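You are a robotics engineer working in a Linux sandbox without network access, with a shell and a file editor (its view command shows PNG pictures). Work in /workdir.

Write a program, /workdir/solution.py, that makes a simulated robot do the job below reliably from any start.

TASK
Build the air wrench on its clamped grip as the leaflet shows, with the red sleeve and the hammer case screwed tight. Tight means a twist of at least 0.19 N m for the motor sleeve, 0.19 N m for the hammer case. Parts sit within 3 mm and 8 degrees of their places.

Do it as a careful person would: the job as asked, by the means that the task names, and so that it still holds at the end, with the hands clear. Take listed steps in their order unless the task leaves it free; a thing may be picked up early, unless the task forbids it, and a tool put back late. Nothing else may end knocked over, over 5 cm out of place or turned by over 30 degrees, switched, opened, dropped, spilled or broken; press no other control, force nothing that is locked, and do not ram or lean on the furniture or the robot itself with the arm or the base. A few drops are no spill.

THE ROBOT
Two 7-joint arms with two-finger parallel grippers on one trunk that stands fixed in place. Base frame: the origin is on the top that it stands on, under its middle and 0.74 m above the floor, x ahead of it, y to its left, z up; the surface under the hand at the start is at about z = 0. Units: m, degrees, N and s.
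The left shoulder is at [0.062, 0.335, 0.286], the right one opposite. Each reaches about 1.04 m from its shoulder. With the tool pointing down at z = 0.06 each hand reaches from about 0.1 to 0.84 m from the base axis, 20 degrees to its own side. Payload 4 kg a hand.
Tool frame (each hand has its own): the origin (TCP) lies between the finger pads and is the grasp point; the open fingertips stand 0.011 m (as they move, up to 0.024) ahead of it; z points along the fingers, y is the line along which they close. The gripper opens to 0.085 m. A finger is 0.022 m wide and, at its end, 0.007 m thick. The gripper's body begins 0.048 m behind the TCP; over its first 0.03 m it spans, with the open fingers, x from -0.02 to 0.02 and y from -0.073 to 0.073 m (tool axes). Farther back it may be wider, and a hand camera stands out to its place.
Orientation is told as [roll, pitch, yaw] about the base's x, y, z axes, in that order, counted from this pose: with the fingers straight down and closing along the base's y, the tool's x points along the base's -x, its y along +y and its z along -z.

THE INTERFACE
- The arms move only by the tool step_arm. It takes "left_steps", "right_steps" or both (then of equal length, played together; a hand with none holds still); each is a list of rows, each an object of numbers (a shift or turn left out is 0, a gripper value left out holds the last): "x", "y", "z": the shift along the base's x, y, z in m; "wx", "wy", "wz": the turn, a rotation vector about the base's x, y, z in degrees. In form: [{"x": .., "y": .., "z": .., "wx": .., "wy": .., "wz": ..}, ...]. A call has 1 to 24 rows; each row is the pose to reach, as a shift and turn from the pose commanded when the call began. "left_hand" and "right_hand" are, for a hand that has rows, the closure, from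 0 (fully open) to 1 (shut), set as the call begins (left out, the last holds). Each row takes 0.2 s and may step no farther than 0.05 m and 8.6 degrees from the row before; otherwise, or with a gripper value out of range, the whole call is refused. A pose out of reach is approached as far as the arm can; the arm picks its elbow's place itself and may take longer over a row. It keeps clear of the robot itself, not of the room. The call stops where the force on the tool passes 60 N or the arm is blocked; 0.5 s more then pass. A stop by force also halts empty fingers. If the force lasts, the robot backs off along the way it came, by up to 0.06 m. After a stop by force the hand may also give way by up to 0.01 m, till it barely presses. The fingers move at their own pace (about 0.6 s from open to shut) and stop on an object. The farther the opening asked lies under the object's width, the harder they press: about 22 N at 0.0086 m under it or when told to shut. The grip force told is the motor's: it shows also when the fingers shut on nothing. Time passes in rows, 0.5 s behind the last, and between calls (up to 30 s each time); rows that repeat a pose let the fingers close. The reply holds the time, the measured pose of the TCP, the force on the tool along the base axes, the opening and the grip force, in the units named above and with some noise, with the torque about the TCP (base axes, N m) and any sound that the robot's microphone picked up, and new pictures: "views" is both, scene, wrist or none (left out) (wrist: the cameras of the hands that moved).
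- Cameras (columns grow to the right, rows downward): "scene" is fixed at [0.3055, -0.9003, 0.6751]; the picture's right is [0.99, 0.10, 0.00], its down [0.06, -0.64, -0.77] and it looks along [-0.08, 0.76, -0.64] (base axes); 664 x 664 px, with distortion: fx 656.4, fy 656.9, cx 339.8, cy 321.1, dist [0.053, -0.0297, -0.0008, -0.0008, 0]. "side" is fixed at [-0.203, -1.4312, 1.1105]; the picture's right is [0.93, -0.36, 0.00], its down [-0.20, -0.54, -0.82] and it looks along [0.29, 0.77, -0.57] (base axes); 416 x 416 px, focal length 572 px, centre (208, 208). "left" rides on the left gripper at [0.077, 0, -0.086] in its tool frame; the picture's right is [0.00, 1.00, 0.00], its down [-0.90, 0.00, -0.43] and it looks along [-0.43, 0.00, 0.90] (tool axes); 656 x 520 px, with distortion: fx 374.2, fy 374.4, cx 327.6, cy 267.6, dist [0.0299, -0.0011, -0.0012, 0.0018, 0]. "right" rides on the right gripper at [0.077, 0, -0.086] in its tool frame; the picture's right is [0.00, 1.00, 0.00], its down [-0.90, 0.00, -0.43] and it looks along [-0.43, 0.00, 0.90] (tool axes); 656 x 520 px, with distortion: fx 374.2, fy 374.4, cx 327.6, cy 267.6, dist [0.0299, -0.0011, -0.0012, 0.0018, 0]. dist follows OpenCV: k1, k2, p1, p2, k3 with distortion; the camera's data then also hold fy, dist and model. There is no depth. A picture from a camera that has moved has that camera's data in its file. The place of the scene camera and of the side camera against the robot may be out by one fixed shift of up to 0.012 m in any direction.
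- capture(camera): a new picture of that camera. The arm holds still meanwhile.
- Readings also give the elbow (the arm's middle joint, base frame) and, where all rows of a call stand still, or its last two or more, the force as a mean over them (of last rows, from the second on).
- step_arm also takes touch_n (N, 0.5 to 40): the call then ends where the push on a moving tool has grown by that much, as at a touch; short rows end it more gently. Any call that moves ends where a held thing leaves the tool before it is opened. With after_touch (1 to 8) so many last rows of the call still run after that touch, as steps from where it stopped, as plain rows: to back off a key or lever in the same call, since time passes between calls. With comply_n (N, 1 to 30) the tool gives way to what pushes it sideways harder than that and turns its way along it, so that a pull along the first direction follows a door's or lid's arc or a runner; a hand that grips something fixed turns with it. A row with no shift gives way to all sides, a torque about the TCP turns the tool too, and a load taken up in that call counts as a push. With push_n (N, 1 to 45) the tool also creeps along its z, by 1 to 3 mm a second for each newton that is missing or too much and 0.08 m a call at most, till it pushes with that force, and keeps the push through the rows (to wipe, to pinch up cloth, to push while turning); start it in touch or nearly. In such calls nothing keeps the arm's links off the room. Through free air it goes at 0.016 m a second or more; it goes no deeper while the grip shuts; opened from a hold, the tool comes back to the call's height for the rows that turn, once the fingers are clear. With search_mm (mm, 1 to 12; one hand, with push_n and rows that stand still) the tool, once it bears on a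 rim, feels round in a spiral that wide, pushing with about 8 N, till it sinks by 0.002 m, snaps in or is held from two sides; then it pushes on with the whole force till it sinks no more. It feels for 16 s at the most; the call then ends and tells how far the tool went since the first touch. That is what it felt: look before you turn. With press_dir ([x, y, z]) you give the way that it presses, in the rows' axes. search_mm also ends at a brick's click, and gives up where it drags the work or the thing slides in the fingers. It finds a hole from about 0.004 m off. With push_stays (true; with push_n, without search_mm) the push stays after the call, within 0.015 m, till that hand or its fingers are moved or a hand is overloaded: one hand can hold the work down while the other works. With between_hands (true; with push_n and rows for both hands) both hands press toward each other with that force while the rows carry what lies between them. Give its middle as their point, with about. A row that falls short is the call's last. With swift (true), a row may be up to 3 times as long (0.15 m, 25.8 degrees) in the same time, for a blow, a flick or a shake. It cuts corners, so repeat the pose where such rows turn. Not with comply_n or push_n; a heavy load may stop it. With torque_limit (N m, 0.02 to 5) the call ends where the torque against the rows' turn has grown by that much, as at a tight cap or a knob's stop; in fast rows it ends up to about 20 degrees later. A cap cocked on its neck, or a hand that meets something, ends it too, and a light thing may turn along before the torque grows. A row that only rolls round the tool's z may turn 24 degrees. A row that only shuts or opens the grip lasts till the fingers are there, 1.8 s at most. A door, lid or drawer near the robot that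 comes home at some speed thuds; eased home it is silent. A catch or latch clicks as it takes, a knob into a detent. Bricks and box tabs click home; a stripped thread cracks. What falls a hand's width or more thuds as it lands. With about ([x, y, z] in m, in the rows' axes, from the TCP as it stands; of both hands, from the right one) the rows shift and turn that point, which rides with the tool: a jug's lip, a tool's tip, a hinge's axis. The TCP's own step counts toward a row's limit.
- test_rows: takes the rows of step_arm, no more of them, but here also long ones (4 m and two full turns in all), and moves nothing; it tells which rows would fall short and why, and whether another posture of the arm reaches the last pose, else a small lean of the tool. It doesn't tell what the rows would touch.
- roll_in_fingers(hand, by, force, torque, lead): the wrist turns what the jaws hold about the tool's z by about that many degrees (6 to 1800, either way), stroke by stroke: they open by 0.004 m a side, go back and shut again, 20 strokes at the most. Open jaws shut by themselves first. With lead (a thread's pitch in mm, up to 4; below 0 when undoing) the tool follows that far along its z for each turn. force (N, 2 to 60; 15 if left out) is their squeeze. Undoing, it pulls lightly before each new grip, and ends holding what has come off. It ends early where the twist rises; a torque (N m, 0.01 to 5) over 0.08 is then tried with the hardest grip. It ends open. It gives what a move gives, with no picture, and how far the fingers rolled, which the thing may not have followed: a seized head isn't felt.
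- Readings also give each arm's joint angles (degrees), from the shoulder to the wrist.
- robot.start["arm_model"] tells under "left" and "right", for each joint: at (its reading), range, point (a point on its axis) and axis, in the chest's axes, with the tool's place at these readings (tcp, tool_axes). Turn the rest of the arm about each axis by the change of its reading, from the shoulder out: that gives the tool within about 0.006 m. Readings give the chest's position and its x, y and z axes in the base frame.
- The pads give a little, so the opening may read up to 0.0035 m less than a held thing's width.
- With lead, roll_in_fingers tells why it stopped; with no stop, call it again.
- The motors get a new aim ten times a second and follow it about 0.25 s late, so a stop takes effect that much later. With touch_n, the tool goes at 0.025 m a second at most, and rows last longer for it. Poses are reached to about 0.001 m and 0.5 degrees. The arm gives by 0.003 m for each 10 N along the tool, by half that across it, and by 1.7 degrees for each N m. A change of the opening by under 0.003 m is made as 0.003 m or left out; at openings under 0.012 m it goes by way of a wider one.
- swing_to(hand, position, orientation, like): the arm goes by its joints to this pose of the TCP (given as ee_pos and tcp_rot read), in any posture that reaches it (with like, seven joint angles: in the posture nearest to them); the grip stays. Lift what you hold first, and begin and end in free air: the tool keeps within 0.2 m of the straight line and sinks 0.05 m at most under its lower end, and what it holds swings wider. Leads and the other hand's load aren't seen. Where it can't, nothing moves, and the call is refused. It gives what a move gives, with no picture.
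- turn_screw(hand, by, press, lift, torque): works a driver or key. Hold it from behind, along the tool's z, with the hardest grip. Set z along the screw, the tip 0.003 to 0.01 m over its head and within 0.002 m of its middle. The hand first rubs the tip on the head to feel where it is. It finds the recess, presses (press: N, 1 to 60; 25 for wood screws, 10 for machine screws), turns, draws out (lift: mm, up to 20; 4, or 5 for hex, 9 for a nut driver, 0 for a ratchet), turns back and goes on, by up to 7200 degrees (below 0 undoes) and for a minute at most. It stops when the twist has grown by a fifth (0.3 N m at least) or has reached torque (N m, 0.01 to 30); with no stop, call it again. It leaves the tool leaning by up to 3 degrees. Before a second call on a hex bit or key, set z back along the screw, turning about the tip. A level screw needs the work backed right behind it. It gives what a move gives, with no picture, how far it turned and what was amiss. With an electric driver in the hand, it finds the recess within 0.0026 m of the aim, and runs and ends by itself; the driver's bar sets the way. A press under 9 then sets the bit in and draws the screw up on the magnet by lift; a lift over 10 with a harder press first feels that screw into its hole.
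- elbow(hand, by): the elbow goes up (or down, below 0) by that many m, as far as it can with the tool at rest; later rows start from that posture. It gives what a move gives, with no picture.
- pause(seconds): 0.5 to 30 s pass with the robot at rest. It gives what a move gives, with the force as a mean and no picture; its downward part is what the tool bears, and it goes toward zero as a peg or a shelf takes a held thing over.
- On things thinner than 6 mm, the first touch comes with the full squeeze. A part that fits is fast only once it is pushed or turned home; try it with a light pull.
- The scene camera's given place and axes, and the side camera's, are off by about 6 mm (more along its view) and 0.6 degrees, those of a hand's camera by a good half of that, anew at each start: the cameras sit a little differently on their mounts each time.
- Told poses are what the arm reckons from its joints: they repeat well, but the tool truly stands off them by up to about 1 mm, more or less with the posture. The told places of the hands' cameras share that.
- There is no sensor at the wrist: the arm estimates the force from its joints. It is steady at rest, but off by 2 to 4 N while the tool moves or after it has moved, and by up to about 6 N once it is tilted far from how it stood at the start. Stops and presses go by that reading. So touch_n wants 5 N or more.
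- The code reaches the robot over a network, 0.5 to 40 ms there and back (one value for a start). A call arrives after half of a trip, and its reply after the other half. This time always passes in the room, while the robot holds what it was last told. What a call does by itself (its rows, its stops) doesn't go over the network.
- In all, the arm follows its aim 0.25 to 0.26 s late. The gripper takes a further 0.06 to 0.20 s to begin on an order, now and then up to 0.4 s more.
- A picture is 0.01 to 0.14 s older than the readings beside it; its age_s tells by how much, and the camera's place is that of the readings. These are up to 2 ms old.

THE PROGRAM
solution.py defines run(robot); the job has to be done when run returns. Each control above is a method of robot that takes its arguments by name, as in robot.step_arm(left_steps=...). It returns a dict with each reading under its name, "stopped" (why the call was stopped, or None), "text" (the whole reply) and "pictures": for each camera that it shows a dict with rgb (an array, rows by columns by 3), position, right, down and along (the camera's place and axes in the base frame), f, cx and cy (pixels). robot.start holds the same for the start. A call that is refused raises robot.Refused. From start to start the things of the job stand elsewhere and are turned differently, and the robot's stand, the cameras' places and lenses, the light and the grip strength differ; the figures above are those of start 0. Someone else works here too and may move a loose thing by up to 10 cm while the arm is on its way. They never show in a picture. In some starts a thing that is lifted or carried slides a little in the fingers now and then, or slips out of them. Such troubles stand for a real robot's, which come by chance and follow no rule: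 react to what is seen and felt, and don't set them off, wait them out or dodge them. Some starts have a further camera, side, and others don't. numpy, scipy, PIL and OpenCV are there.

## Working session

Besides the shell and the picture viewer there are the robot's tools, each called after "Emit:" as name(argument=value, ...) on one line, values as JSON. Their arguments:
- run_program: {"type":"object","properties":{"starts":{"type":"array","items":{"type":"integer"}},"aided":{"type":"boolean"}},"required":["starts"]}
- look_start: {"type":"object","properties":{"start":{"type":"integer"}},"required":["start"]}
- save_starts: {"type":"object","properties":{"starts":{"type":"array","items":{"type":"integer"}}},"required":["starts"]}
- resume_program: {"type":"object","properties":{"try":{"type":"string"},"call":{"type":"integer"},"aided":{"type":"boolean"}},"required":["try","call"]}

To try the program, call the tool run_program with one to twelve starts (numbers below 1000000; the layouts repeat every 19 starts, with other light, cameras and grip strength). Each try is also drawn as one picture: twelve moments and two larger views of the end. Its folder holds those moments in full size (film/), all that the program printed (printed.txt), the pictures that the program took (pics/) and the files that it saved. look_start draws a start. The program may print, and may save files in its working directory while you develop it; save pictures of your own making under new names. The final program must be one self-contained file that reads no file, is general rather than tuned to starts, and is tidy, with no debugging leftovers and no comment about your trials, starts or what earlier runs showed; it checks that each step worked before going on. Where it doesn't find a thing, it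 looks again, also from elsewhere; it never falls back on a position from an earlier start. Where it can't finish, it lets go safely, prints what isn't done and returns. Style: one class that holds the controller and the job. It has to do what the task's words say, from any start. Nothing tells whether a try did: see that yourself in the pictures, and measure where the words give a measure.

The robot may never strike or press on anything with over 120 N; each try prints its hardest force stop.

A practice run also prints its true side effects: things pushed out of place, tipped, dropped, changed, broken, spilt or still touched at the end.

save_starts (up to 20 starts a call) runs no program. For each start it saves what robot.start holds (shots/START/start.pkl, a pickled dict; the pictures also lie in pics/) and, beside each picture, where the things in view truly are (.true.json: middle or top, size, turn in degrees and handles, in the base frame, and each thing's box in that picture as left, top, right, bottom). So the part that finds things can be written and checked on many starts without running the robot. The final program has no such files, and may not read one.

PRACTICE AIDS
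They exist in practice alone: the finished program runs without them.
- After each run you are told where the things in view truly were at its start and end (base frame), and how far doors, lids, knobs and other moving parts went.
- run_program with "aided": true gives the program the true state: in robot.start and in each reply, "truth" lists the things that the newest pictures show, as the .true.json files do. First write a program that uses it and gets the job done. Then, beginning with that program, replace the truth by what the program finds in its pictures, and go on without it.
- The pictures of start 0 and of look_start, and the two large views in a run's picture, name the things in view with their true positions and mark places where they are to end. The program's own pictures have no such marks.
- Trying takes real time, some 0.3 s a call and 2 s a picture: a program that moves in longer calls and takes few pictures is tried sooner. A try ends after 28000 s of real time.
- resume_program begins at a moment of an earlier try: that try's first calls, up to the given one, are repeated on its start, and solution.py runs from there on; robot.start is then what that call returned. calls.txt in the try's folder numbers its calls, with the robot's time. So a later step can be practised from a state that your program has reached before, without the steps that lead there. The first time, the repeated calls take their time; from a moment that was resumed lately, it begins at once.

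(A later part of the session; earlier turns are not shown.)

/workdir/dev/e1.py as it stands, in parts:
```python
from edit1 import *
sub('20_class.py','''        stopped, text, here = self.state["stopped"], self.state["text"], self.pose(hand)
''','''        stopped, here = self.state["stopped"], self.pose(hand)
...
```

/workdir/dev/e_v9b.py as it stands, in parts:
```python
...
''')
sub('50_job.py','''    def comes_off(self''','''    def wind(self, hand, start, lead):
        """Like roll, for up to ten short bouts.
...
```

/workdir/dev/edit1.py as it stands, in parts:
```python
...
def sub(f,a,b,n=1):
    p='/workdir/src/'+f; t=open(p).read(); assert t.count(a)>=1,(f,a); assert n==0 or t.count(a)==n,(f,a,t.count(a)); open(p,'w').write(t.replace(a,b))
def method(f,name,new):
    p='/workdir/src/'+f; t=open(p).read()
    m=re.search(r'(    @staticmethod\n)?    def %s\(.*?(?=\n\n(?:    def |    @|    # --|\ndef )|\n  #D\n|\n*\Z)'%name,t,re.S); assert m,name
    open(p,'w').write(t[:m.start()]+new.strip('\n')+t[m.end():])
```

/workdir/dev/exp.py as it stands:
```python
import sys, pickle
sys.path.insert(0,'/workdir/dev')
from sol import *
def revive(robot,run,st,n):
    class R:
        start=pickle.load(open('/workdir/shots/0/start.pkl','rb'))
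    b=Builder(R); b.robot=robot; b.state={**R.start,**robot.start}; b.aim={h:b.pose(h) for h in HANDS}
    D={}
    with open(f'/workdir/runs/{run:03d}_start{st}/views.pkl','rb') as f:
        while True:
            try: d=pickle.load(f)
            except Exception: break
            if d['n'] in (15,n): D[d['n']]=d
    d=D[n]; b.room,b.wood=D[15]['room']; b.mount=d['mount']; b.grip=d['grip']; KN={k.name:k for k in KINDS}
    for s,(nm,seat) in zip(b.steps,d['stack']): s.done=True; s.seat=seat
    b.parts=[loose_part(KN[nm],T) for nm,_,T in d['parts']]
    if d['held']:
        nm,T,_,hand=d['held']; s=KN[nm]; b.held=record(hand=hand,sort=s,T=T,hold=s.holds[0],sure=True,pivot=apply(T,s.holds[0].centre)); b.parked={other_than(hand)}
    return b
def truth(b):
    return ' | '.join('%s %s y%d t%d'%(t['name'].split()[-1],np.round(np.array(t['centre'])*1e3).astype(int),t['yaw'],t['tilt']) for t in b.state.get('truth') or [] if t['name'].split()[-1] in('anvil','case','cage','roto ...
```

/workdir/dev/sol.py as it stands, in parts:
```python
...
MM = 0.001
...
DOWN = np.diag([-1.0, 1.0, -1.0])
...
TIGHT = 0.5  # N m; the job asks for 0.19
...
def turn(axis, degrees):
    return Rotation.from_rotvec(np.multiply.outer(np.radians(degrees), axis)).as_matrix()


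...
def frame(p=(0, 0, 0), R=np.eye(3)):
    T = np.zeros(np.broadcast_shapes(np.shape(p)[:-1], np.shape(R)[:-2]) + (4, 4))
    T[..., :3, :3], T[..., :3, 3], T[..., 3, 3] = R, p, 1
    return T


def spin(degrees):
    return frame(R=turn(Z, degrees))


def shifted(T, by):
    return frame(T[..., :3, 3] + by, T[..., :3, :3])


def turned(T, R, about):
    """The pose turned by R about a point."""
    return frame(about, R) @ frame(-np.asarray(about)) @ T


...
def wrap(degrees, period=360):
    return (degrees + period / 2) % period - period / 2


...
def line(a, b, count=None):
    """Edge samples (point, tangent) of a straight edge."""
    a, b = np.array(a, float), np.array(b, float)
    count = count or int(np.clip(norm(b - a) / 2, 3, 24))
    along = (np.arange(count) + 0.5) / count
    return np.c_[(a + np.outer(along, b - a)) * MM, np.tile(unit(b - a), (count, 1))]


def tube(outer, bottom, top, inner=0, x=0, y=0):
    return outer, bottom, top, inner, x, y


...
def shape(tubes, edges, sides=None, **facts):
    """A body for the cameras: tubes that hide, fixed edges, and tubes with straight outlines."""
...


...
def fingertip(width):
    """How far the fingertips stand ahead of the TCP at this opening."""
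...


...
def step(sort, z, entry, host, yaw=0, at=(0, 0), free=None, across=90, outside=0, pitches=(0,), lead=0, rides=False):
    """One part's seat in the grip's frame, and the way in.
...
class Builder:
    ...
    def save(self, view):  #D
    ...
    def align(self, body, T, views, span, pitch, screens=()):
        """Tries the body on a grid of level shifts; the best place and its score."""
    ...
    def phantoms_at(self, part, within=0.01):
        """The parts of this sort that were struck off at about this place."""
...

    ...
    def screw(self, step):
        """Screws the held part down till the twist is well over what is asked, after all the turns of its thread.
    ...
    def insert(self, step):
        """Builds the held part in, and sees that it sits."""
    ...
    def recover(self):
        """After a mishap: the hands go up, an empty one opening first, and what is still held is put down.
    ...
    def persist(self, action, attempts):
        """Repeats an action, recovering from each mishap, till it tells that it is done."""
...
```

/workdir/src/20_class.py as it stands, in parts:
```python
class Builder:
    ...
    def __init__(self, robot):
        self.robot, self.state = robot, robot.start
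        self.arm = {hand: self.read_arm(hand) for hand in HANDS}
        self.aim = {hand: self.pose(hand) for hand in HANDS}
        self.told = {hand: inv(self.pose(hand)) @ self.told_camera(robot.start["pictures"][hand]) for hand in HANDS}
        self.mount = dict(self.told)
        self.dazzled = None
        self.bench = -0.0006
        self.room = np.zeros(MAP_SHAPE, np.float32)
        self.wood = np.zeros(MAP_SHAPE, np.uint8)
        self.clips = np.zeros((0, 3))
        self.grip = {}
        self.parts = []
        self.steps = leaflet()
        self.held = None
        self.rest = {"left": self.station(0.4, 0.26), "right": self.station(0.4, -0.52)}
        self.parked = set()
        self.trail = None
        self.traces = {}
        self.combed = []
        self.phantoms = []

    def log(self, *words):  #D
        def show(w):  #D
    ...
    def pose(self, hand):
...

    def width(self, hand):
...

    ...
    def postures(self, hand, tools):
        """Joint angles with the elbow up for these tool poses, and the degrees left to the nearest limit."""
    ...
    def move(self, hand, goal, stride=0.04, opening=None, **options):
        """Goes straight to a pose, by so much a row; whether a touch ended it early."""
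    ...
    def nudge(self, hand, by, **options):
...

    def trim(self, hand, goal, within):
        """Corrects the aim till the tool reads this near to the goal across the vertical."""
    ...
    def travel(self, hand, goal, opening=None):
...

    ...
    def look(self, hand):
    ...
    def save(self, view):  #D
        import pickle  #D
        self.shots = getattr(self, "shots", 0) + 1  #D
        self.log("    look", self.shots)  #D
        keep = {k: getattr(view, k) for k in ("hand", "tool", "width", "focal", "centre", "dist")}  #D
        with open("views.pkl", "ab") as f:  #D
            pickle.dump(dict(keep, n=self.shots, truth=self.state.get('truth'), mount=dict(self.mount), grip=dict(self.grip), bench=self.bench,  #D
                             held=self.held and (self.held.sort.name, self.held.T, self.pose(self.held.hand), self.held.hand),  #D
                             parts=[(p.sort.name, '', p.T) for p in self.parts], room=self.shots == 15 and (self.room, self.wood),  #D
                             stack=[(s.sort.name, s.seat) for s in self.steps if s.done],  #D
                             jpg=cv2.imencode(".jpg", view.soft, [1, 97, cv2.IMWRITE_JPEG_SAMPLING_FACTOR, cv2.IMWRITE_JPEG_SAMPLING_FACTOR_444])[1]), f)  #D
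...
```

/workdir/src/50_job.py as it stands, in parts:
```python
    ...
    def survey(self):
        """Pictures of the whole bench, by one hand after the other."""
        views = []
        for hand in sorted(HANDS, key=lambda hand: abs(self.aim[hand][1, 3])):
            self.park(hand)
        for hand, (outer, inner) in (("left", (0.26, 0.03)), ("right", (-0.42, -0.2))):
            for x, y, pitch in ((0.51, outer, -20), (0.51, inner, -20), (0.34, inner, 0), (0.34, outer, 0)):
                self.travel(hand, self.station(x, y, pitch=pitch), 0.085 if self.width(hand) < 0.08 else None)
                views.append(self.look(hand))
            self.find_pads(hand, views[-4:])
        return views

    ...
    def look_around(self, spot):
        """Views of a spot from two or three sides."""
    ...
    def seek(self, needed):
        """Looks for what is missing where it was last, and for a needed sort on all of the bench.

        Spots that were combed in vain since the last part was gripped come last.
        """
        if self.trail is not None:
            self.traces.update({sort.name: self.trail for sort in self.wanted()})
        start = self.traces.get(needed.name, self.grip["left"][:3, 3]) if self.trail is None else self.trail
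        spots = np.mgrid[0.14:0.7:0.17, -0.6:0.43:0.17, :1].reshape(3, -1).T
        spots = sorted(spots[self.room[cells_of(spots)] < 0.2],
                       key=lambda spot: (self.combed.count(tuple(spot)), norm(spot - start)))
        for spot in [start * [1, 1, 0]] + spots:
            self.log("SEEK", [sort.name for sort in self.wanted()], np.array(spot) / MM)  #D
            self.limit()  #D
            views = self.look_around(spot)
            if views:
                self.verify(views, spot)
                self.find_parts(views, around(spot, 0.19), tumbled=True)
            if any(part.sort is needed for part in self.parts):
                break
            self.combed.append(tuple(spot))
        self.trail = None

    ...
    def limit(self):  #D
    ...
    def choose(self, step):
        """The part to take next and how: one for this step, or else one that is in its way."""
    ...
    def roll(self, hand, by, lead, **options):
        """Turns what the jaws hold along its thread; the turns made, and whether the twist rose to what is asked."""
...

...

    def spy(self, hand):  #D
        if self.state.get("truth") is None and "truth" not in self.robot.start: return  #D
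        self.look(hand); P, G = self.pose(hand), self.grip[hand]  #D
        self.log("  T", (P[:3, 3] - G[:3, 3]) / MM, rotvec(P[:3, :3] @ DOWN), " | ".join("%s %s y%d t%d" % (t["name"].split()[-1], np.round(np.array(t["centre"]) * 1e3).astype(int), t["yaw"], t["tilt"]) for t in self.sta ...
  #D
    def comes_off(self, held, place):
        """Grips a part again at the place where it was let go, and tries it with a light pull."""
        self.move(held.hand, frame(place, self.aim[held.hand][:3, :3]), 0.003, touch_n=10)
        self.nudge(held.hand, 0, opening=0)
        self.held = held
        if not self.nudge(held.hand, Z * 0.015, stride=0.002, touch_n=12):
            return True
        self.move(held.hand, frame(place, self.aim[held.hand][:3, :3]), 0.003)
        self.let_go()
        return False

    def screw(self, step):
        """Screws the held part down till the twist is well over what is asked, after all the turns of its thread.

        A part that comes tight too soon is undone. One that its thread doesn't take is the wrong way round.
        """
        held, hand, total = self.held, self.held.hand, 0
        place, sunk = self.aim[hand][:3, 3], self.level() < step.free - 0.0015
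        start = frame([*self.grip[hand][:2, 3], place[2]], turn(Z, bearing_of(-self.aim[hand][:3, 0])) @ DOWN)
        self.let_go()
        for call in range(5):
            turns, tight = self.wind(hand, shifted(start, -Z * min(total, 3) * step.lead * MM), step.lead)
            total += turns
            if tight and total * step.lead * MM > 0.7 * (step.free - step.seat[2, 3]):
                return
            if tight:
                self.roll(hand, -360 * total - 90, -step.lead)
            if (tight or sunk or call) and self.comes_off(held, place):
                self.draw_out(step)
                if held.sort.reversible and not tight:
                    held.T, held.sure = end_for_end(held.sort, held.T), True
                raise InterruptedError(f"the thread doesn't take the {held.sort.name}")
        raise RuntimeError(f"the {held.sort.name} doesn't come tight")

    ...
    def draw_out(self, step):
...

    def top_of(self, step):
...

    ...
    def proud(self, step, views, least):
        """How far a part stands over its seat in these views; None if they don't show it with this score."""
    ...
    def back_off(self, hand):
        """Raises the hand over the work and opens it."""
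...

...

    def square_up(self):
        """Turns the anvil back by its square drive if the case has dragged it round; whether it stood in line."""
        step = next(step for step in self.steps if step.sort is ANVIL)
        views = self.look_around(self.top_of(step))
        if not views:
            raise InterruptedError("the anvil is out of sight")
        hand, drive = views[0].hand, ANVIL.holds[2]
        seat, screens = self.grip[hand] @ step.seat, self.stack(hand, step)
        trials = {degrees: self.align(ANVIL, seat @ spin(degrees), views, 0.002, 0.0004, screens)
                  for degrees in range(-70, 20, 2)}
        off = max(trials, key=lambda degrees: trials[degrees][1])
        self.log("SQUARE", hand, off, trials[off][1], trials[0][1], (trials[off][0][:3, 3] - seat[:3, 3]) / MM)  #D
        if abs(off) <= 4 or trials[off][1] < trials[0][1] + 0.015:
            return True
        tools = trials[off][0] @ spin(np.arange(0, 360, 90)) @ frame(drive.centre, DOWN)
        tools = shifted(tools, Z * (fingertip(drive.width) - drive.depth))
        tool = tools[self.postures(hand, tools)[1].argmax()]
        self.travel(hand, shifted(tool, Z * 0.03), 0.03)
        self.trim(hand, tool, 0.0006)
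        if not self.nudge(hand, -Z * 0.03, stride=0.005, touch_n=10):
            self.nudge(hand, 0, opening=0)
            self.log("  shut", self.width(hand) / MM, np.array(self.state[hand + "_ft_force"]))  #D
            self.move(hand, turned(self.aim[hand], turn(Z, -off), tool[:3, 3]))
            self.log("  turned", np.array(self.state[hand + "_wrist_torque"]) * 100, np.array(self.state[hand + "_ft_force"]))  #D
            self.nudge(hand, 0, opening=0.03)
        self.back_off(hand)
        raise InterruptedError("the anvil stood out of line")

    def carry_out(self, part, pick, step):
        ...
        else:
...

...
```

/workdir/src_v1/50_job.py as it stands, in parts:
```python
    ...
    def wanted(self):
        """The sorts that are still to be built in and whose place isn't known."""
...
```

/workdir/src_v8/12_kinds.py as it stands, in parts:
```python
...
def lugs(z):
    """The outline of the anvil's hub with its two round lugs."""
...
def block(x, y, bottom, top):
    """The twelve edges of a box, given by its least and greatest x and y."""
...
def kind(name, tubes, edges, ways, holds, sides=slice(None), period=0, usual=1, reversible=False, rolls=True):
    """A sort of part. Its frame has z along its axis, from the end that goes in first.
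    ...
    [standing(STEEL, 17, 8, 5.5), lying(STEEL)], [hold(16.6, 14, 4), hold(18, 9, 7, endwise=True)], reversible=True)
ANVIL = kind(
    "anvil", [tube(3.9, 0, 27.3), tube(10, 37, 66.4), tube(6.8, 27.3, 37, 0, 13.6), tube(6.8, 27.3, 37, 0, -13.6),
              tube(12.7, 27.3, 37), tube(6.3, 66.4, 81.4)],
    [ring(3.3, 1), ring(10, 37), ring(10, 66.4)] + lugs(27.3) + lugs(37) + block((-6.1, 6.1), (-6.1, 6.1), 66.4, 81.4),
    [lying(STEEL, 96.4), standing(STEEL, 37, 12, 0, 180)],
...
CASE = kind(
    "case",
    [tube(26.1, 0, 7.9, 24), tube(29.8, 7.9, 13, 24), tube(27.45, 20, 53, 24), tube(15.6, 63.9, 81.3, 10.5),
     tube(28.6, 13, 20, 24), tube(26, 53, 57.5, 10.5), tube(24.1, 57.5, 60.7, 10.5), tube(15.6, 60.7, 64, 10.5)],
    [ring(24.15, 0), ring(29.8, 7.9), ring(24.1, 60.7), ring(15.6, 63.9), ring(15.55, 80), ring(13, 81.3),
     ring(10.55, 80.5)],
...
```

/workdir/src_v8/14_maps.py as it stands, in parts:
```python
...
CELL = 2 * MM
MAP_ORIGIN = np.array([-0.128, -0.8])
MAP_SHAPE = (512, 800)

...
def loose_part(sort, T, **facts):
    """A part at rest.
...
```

View /workdir/runs/024_start4025/film.png

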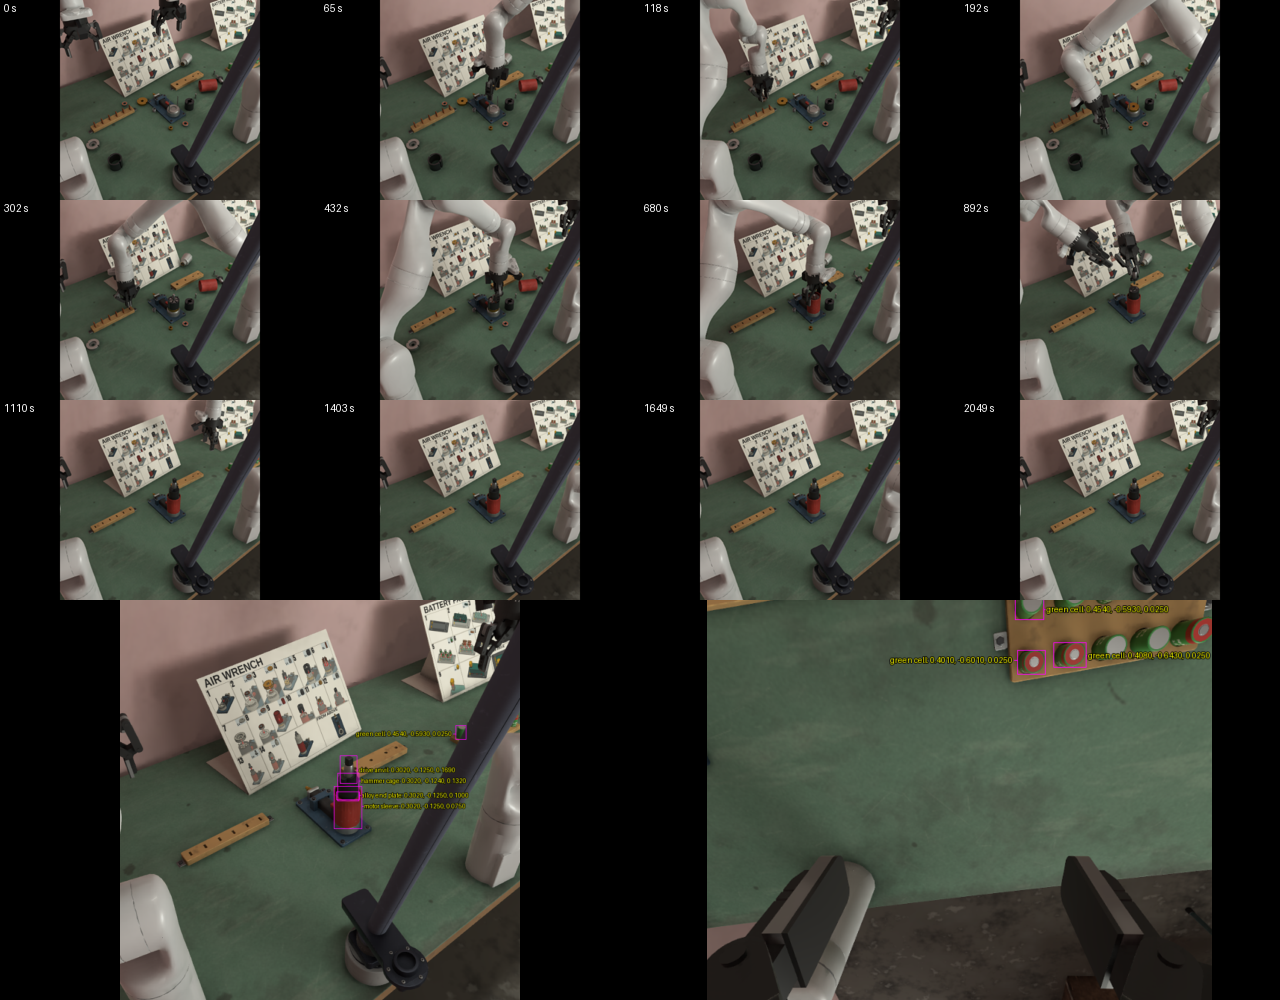

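```bash
cd /workdir; grep -h "LOST" runs/02[14]*/log.txt | wc -l
```

```text
23
```

```bash
cd /workdir/dev && python3 rv.py 24 4025 126 127 128 132 133 134 && python3 -c "
from PIL import Image
a=Image.open('/workdir/start0/pics/000_scene.png').convert('RGB'); b=Image.open('/workdir/start0/pics/000_side.png').convert('RGB').resize((664,664))
c=Image.new('RGB',(1328,664)); c.paste(a,(0,0)); c.paste(b,(664,0)); c.save('/workdir/my/b.png')"
```

```text
(no output)
```

View /workdir/my/a.png

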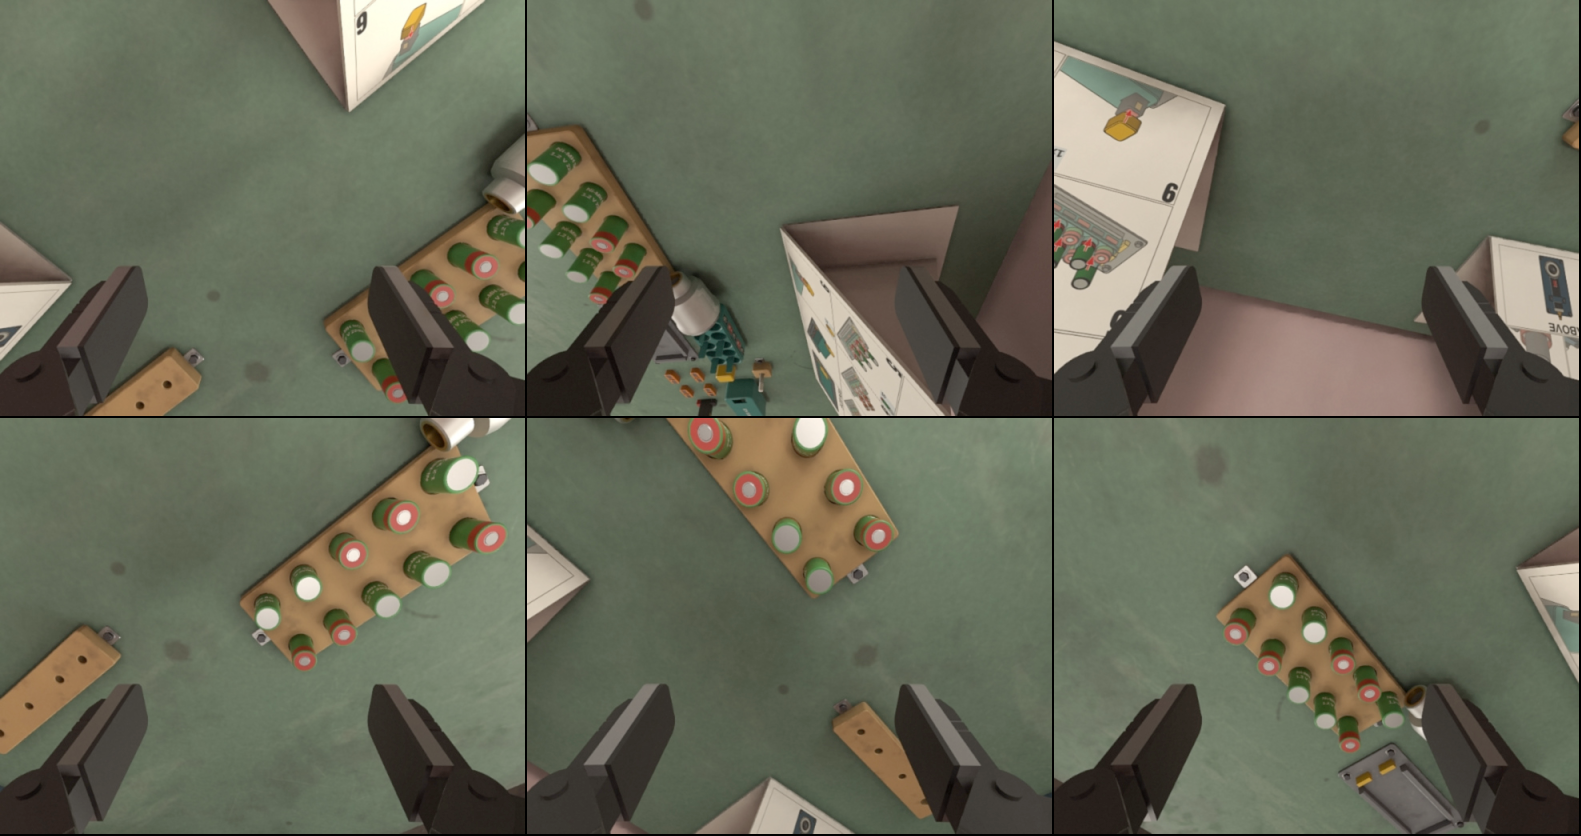

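View /workdir/my/b.png

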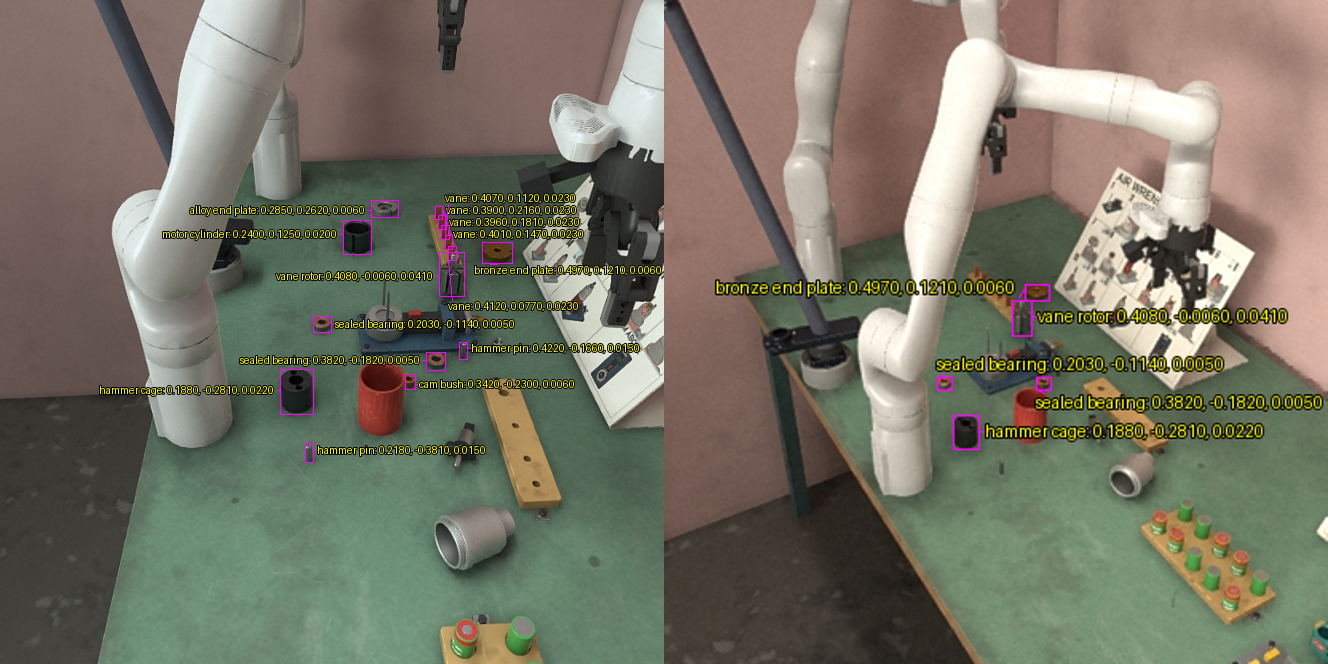

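```bash
cd /workdir/dev && cat > e_v9c.py <<'EOF'
from edit1 import *
sub('14_maps.py','''MAP_ORIGIN = np.array([-0.128, -0.8])
MAP_SHAPE = (512, 800)''','''MAP_ORIGIN = np.array([-0.128, -0.992])
MAP_SHAPE = (512, 896)''')
sub('20_class.py','room=self.shots == 15','room=self.shots == 17')
sub('20_class.py','''        self.phantoms = []
''','''        self.phantoms = []
        self.dragged = 0
''')
sub('50_job.py','''        for hand, (outer, inner) in (("left", (0.26, 0.03)), ("right", (-0.42, -0.2))):
            for x, y, pitch in ((0.51, outer, -20), (0.51, inner, -20), (0.34, inner, 0), (0.34, outer, 0)):
''','''        for hand, columns in (("left", (0.26, 0.03)), ("right", (-0.66, -0.42, -0.2))):
            for x, y, pitch in [(0.51, y, -20) for y in columns] + [(0.34, y, 0) for y in columns[::-1]]:
''')
sub('50_job.py','''        Spots that were combed in vain since the last part was gripped come last.
''','''        Spots that were combed in vain since the last part was gripped come late, and so do those at the next job.
''')
sub('50_job.py','''np.mgrid[0.14:0.7:0.17, -0.6:0.43:0.17, :1]''','''np.mgrid[0.14:0.7:0.17, -0.77:0.43:0.17, :1]''')
sub('50_job.py','''(self.combed.count(tuple(spot)), norm(spot - start)))''','''(self.combed.count(tuple(spot)), spot[1] < -0.7, norm(spot - start)))''')
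sub('12_kinds.py','''ANVIL = kind(''','''DRIVE = shape([tube(6.3, 66.4, 81.4)], block((-6.1, 6.1), (-6.1, 6.1), 66.4, 81.4), [])
ANVIL = kind(''')
sub('12_kinds.py','''lugs(37) + block((-6.1, 6.1), (-6.1, 6.1), 66.4, 81.4),''','''lugs(37) + [DRIVE.edges],''')
method('50_job.py','wind','''
    def wind(self, hand, start, step):
        """Like roll, for up to twenty single strokes.

        Before each the open hand goes back onto the thread's axis, lest the part rub on what turns inside it.
        """
        total = 0
        for _ in range(20):
            centred = shifted(start, -Z * total * step.lead * MM)
            self.move(hand, centred, 0.01)
            self.trim(hand, centred, 0.0004)
            turns, tight = self.roll(hand, 48, step.lead, torque=TIGHT)
            total += turns
            if step.sort is CASE:
                self.move(hand, shifted(centred, Z * 0.03), 0.01)
                self.follow_anvil([self.look(hand)])
                self.move(hand, centred, 0.01)
            if tight:
                break
        return total, tight

    def follow_anvil(self, views):
        """Notes from its square drive how far the case has dragged the anvil round by now; the anvil's pose."""
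        seat = self.grip[views[0].hand] @ self.steps[-2].seat
        trials = {degrees: self.align(DRIVE, seat @ spin(degrees), views, 0.002, 0.0004)
                  for degrees in range(self.dragged - 66, self.dragged + 24, 2)}
        best = max(trials, key=lambda degrees: trials[degrees][1])
        self.log("  DRAG", len(views), best, trials[best][1], trials[self.dragged][1], trials[best + 44 if best + 44 in trials else best - 44][1], (trials[best][0][:3, 3] - seat[:3, 3]) / MM)  #D
        if trials[best][1] > trials[self.dragged][1] + 0.03:
            self.dragged = best
        return trials[self.dragged][0]
''')
import re
t=open('/workdir/src/50_job.py').read()
a=t.index('    def spy(self'); b=t.index('    def comes_off'); t=t[:a]+t[b:]; open('/workdir/src/50_job.py','w').write(t)
sub('50_job.py','min(total, 3) * step.lead * MM), step.lead)','min(total, 3) * step.lead * MM), step)')
sub('50_job.py','''                self.draw_out(step)
                if held.sort.reversible and not tight:''','''                self.draw_out(step)
                if held.sort.reversible and not tight:''')
method('50_job.py','square_up','''
    def square_up(self):
        """Turns the anvil back by its square drive if the case has dragged it round; whether it stood in line."""
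        views = self.look_around(self.top_of(self.steps[-2]))
        if not views:
            raise InterruptedError("the anvil is out of sight")
        hand, drive, T = views[0].hand, ANVIL.holds[2], self.follow_anvil(views)
        back = -wrap(self.dragged, ANVIL.period)
        self.log("SQUARE", hand, self.dragged)  #D
        if abs(back) <= 4:
            return True
        tools = T @ spin(np.arange(0, 360, 90)) @ frame(drive.centre, DOWN)
        tools = shifted(tools, Z * (fingertip(drive.width) - drive.depth))
        halfway = self.postures(hand, turned(tools, turn(Z, back / 2), T[:3, 3]))[0]
        tool = tools[abs(halfway[:, 6]).argmin()]
        self.travel(hand, shifted(tool, Z * 0.03), 0.03)
        self.trim(hand, tool, 0.0006)
        if not self.nudge(hand, -Z * 0.03, stride=0.005, touch_n=10):
            self.nudge(hand, 0, opening=0)
            self.log("  shut", self.width(hand) / MM, np.array(self.state[hand + "_ft_force"]))  #D
            if abs(self.width(hand) - drive.width) < 0.002:
                self.move(hand, turned(self.aim[hand], turn(Z, back), T[:3, 3]))
                self.dragged = 0
            self.log("  turned", np.array(self.state[hand + "_wrist_torque"]) * 100, np.array(self.state[hand + "_ft_force"]))  #D
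            self.nudge(hand, 0, opening=0.03)
        self.back_off(hand)
        raise InterruptedError("the anvil stood out of line")
''')
method('50_job.py','advance','''
    def check_seat(self, step):
        """Sees whether a part that was lost over its place has dropped into it, or stands loose there."""
        views = self.look_around(self.top_of(step))
        rise = self.proud(step, views, 0.28)
        if rise == 0 and not step.lead:
            step.done, self.trail = True, None
        elif rise is not None:
            part = loose_part(step.sort, shifted(self.grip[views[0].hand] @ step.seat, Z * rise))
            if step.sort in self.wanted() and len(self.phantoms_at(part)) < 2:
                self.parts.append(part)
                self.trail = None

    def advance(self, step):
        """One pick towards a step, unless its part has dropped into its place; whether the step is done."""
        self.limit()  #D
        if not (step.done or self.trail is None) and norm((self.trail - self.top_of(step))[:2]) < 0.012:
            self.check_seat(step)
        if not step.done:
            self.carry_out(*self.choose(step), step)
        return step.done
''')
EOF
python3 e_v9c.py; cd ..; python3 dev/build.py run; grep -n "def screw" -A26 src/50_job.py; awk 'NR>=660 && NR<=720' runs/024_start4027/calls.txt | tr '\n' ';'; grep -n roll_in runs/024_start4027/calls.txt | tail -13 | head -2;  grep -n roll_in runs/024_start4030/calls.txt | tail -2; sed -n '/789.*roll/,+12p' runs/024_start4030/calls.txt
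```

```text
479:    def screw(self, step):
480-        """Screws the held part down till the twist is well over what is asked, after all the turns of its thread.
481-
482-        A part that comes tight too soon is undone. One that its thread doesn't take is the wrong way round.
483-        """
484-        held, hand, total = self.held, self.held.hand, 0
485-        place, sunk = self.aim[hand][:3, 3], self.level() < step.free - 0.0015
486-        start = frame([*self.grip[hand][:2, 3], place[2]], turn(Z, bearing_of(-self.aim[hand][:3, 0])) @ DOWN)
487-        self.let_go()
488-        for call in range(5):
489-            turns, tight = self.wind(hand, shifted(start, -Z * min(total, 3) * step.lead * MM), step)
490-            total += turns
491-            if tight and total * step.lead * MM > 0.7 * (step.free - step.seat[2, 3]):
492-                return
493-            if tight:
494-                self.roll(hand, -360 * total - 90, -step.lead)
495-            if (tight or sunk or call) and self.comes_off(held, place):
496-                self.draw_out(step)
497-                if held.sort.reversible and not tight:
498-                    held.T, held.sure = end_for_end(held.sort, held.T), True
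499-                raise InterruptedError(f"the thread doesn't take the {held.sort.name}")
500-        raise RuntimeError(f"the {held.sort.name} doesn't come tight")
501-
502-    def twist_test(self, hand, step):  #D
503-        import os  #D
504-        if not os.getcwd().endswith("900001"): return  #D
505-        for torque in (0.45, 0.6, 0.8, 1.1):  #D
660 1163.4 s step_arm;661 1171.0 s roll_in_fingers;662 1171.0 s capture;663 1174.2 s step_arm;664 1181.8 s roll_in_fingers;665 1181.8 s capture;666 1184.8 s step_arm;667 1185.5 s step_arm;668 1193.1 s roll_in_fingers;669 1193.2 s capture;670 1196.1 s step_arm;671 1196.8 s step_arm;672 1197.6 s step_arm;673 1198.3 s step_arm;674 1205.9 s roll_in_fingers;675 1205.9 s capture;676 1208.8 s step_arm;677 1209.6 s step_arm;678 1210.3 s step_arm;679 1211.0 s step_arm;680 1218.6 s roll_in_fingers;681 1218.6 s capture;682 1221.8 s step_arm;683 1234.8 s roll_in_fingers;684 1234.9 s capture;685 1237.2 s step_arm;686 1238.0 s step_arm;687 1239.4 s swing_to;688 1240.5 s step_arm;689 1240.6 s capture;690 1245.1 s swing_to;691 1245.1 s capture;692 1253.4 s swing_to;693 1253.4 s capture;694 1259.5 s swing_to;695 1261.0 s step_arm;696 1262.7 s step_arm;697 1263.7 s step_arm;698 1264.4 s step_arm;699 1265.3 s step_arm;700 1266.7 s step_arm;701 1267.8 s step_arm;702 1268.7 s step_arm;703 1270.0 s step_arm;704 1271.8 s swing_to;705 1272.8 s step_arm;706 1272.8 s capture;707 1277.3 s swing_to;708 1277.3 s capture;709 1285.6 s swing_to;710 1285.6 s capture;711 1290.9 s swing_to;423:423 780.2 s roll_in_fingers
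636:636 1101.7 s roll_in_fingers
434:434 777.4 s roll_in_fingers
438:438 788.8 s roll_in_fingers
```

```bash
cd /workdir && sed -n 626,637p runs/024_start4027/calls.txt | tr '\n' ';'; echo; sed -n 437,450p runs/024_start4030/calls.txt | tr '\n' ';'; python3 - <<'EOF'
t=open('/workdir/dev/exp.py').read()
t=t.replace("if d['n'] in (15,n): D[d['n']]=d","if d['n']==n: D[n]=d\n            if d['room']: room=d['room']")
t=t.replace("b.room,b.wood=D[15]['room'];","pad=MAP_SHAPE[1]-room[0].shape[1]; b.room=np.pad(room[0],((0,0),(pad,0)),constant_values=.3); b.wood=np.pad(room[1],((0,0),(pad,0)));")
open('/workdir/dev/exp.py','w').write(t)
EOF
cat > solution.py <<'EOF'
import sys, os
sys.path.insert(0,'/workdir/dev')
from exp import *
def run(robot):
    if '4027' in os.getcwd():
        b=revive(robot,24,4027,120); hand=b.held.hand; step=b.steps[-1]
        b.screw(step); step.done=True; b.back_off(hand); b.persist(b.square_up,4)
    else:
        b=revive(robot,24,4030,86); b.held=None; b.parked={'right'}; b.trail=np.array([.2521,.024,.137])
        step=next(s for s in b.steps if not s.done)
        b.recover()
        b.persist(lambda: b.advance(step), 24)
    print(''.join(l for l in open('log.txt') if not l.split(' ',1)[1].startswith('    '))[-5000:])
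EOF
```

```text
626 1079.5 s step_arm;627 1079.5 s capture;628 1081.1 s step_arm;629 1086.5 s step_arm;630 1089.4 s step_arm;631 1091.2 s step_arm;632 1092.0 s step_arm;633 1092.7 s step_arm;634 1093.4 s step_arm;635 1094.2 s step_arm;636 1101.7 s roll_in_fingers;637 1101.7 s capture;
437 781.2 s step_arm;438 788.8 s roll_in_fingers;439 788.8 s capture;440 789.8 s step_arm;441 791.4 s step_arm;442 793.5 s step_arm;443 795.9 s step_arm;444 797.0 s step_arm;445 798.5 s step_arm;446 803.1 s swing_to;447 804.2 s step_arm;448 804.2 s capture;449 809.5 s swing_to;450 809.5 s capture;
```

Emit:
resume_program(try="024_start4027", call=630)

```text
start 4027: the program crashed; ended at 1463 s after 206 calls; force stops 0; side effects: none; picture: runs/025_start4027/film.png
truly, at the start (base frame, m): sealed bearing middle [0.078, -0.009, 0.005], turned -109.0 degrees; sealed bearing middle [0.39, -0.245, 0.005], turned -3.0 degrees; bronze end plate middle [0.459, -0.039, 0.006], turned 68.0 degrees; vane rotor middle [0.291, -0.53, 0.041], turned -87.0 degrees; motor cylinder middle [0.297, 0.058, 0.02], turned 30.0 degrees; vane middle [0.39, 0.216, 0.023], turned 9.0 degrees; vane middle [0.396, 0.181, 0.023], turned 9.0 degrees; vane middle [0.401, 0.147, 0.023], turned 9.0 degrees; vane middle [0.407, 0.112, 0.023], turned 9.0 degrees; vane middle [0.412, 0.077, 0.023], turned 9.0 degrees; vane middle [0.418, 0.043, 0.023], turned 9.0 degrees; alloy end plate middle [0.208, 0.211, 0.006], turned 178.0 degrees; hammer cage middle [0.139, 0.039, 0.022], turned -167.0 degrees; cam bush middle [0.635, -0.291, 0.006], turned 178.0 degrees; hammer pin middle [0.373, -0.384, 0.015], turned 176.0 degrees; hammer pin middle [0.268, -0.444, 0.015], turned 90.0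 degrees
truly, at the end (base frame, m): sealed bearing middle [0.302, -0.125, 0.043], turned -44.0 degrees; bronze end plate middle [0.302, -0.124, 0.048], turned 99.0 degrees; vane rotor middle [0.302, -0.125, 0.082], turned -25.0 degrees; motor cylinder middle [0.303, -0.125, 0.074], turned 98.0 degrees; vane middle [0.296, -0.136, 0.074], turned -114.0 degrees; vane middle [0.315, -0.124, 0.074], turned 5.0 degrees; alloy end plate middle [0.302, -0.124, 0.1], turned -81.0 degrees; hammer cage middle [0.302, -0.125, 0.132], turned 99.0 degrees; cam bush middle [0.302, -0.125, 0.13], turned -91.0 degrees; hammer pin middle [0.305, -0.14, 0.139], turned -129.0 degrees; hammer pin middle [0.3, -0.109, 0.139], turned 155.0 degrees; cam spring middle [0.301, -0.125, 0.145], turned 137.0 degrees; drive anvil middle [0.657, -0.245, 0.013], turned 22.0 degrees; motor sleeve middle [0.302, -0.125, 0.075], turned -4.0 degrees; hammer case middle [0.302, -0.125, 0.149], turned 123.0 degrees; green cell middle [0.401, -0.601, 0.025], turned -81.0 degrees
Trying again: the anvil stood out of line
Trying again: the anvil stood out of line
Trying again: the anvil stood out of line
Trying again: the anvil stood out of line
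Traceback (most recent call last):
  File "solution.py", line 7, in run
    b.screw(step); step.done=True; b.back_off(hand); b.persist(b.square_up,4)
                                                     ~~~~~~~~~^^^^^^^^^^^^^^^
  File "/workdir/dev/sol.py", line 2185, in persist
    raise RuntimeError(str(mishap or "no attempt led anywhere"))
RuntimeError: the anvil stood out of line
```

Emit:
resume_program(try="024_start4030", call=443)

```text
start 4030: the program ran to its end; ended at 1356 s after 236 calls; force stops 0; side effects: none; picture: runs/026_start4030/film.png
truly, at the start (base frame, m): sealed bearing middle [0.311, 0.18, 0.005], turned -35.0 degrees; sealed bearing middle [0.024, 0.177, 0.005], turned 124.0 degrees; bronze end plate middle [0.431, 0.019, 0.006], turned 3.0 degrees; vane rotor middle [0.431, 0.128, 0.041], turned 20.0 degrees; motor cylinder middle [0.204, 0.284, 0.02], turned -114.0 degrees; vane middle [0.34, 0.366, 0.023], turned 9.0 degrees; vane middle [0.346, 0.331, 0.023], turned 9.0 degrees; vane middle [0.351, 0.297, 0.023], turned 9.0 degrees; vane middle [0.357, 0.262, 0.023], turned 9.0 degrees; vane middle [0.362, 0.227, 0.023], turned 9.0 degrees; vane middle [0.368, 0.193, 0.023], turned 9.0 degrees; alloy end plate middle [0.251, -0.156, 0.006], turned -23.0 degrees; hammer cage middle [0.312, -0.064, 0.022], turned 128.0 degrees; cam bush middle [0.299, 0.122, 0.006], turned 48.0 degrees; hammer pin middle [0.338, -0.199, 0.015], turned 107.0 degrees; hammer pin middle [0.376, -0.159, 0.015], turned 46.0 degrees
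truly, at the end (base frame, m): sealed bearing middle [0.252, 0.026, 0.043], turned 4.0 degrees; sealed bearing middle [0.252, 0.025, 0.105], turned -149.0 degrees; bronze end plate middle [0.252, 0.026, 0.048], turned 100.0 degrees; vane rotor middle [0.252, 0.025, 0.082], turned 52.0 degrees; motor cylinder middle [0.252, 0.025, 0.074], turned -81.0 degrees; alloy end plate middle [0.252, 0.025, 0.1], turned -81.0 degrees; hammer cage middle [0.312, -0.064, 0.022], turned 128.0 degrees; cam bush middle [0.299, 0.122, 0.006], turned 48.0 degrees; hammer pin middle [0.338, -0.199, 0.015], turned 107.0 degrees; cam spring middle [0.38, -0.361, 0.009], turned 152.0 degrees; drive anvil middle [0.488, -0.231, 0.012], turned -153.0 degrees; motor sleeve middle [0.252, 0.025, 0.075], turned 134.0 degrees; hammer case middle [0.267, -0.257, 0.028], turned -90.0 degrees; green cell middle [0.364, -0.534, 0.025], turned -81.0 degrees; green cell middle [0.358, -0.493, 0.025], turned -81.0 degrees; green cell middle [0.371, -0.576, 0.025], turned -81.0 degrees
 48.00 []
904   screw 102.60 None 48.00 []
913   screw 102.30 None 48.00 []
923   screw 102.60 None 48.00 []
931   screw 102.60 None 48.00 []
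939   screw 102.90 None 48.00 []
948   screw 101.80 None 48.00 []
958   screw 101.30 None 48.00 []
969   screw 101.20 None 48.00 []
979   screw 101.40 None 48.00 []
987   screw 101.00 None 48.00 []
997   screw 100.80 None 48.00 []
1007   screw 100.90 None 48.00 []
1015   screw 100.60 None 48.00 []
1025   screw 99.40 None 48.00 []
1034 MISHAP the thread doesn't take the sleeve
1039   held 0.35 1
1044   down True [0.2 -0.2 -0.6] [1.4 0.7 0.8]
1047 PICK sleeve 180.00 [200.0 -120.0 40.4] left 60.00 [340.0 -135.0 0.0] 13.18 73.00 [460.0 460.0 29.4]
1057   seen sleeve 0.33 [0.0 -0.7 0.0] [0.0 0.0 0.0]
1057   wider sleeve 0.34 [0.2 -0.8 0.0] [0.0 0.0 0.0]
1057   wider sleeve 0.33 [-0.5 -0.3 0.0] [0.0 0.0 0.0]
1061   at [-0.2 -0.3 -0.4] False False
1063   shut 60.00 [-0.1 -0.0 -0.3] [-1.0 -0.3 -1.2]
1081   held 0.24 1
1085   down True [-0.0 -0.2 -0.0] [-0.4 -0.5 -1.2]
1088 PICK sleeve 90.00 [460.0 460.0 29.4] left 60.00 [330.0 -55.0 0.0] 11.97 73.00 [480.0 360.0 40.4]
1096   seen sleeve 0.59 [-0.5 0.4 0.0] [-0.0 0.0 0.3]
1100   at [-0.3 -0.1 -0.2] False False
1101   shut 59.70 [-0.1 0.2 0.0] [0.6 1.0 -1.3]
1113   held 0.52 1
1118   down True [-0.1 0.1 0.1] [0.7 0.9 -1.3]
1121 PICK sleeve 0.00 [480.0 360.0 40.4] left 60.00 [200.0 0.0 0.0] 0.02 73.00 None
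1127   seen sleeve 0.43 [0.2 0.3 0.0] [0.0 0.0 0.0]
1131   at [0.4 -0.1 -0.5] False False
1132   shut 60.00 [-0.7 -0.1 0.2] [0.5 -0.5 0.5]
1140   sight 0.72 [-0.2 -0.1 0.0] [0.0 0.0 0.0]
1140   held 0.41 1
1148   in True 37.78 want 37.00 [0.3 0.2] [0.4 0.7 0.5]
1156   screw 108.30 None 48.00 []
1164   screw 107.50 None 48.00 []
1173   screw 108.10 None 48.00 []
1181   screw 107.10 None 48.00 []
1190   screw 107.20 None 48.00 []
1200   screw 107.30 None 48.00 []
1208   screw 106.60 None 48.00 []
1215   screw 107.40 None 48.00 []
1224   screw 106.50 None 48.00 []
1232   screw 106.10 None 48.00 []
1242   screw 107.20 None 48.00 []
1252   screw 106.20 None 48.00 []
1260   screw 105.10 None 48.00 []
1270   screw 105.70 None 48.00 []
1278   screw 105.40 None 48.00 []
1286   screw 104.90 None 48.00 []
1294   screw 105.10 None 48.00 []
1302   screw 105.00 None 48.00 []
1311   screw 104.10 None 48.00 []
1319   screw 104.60 None 48.00 []
1329   screw 104.20 None 48.00 []
1339   screw 104.40 None 48.00 []
1354   screw 103.90 the twist at the wrist rose to the torque asked for 26.00 []
```

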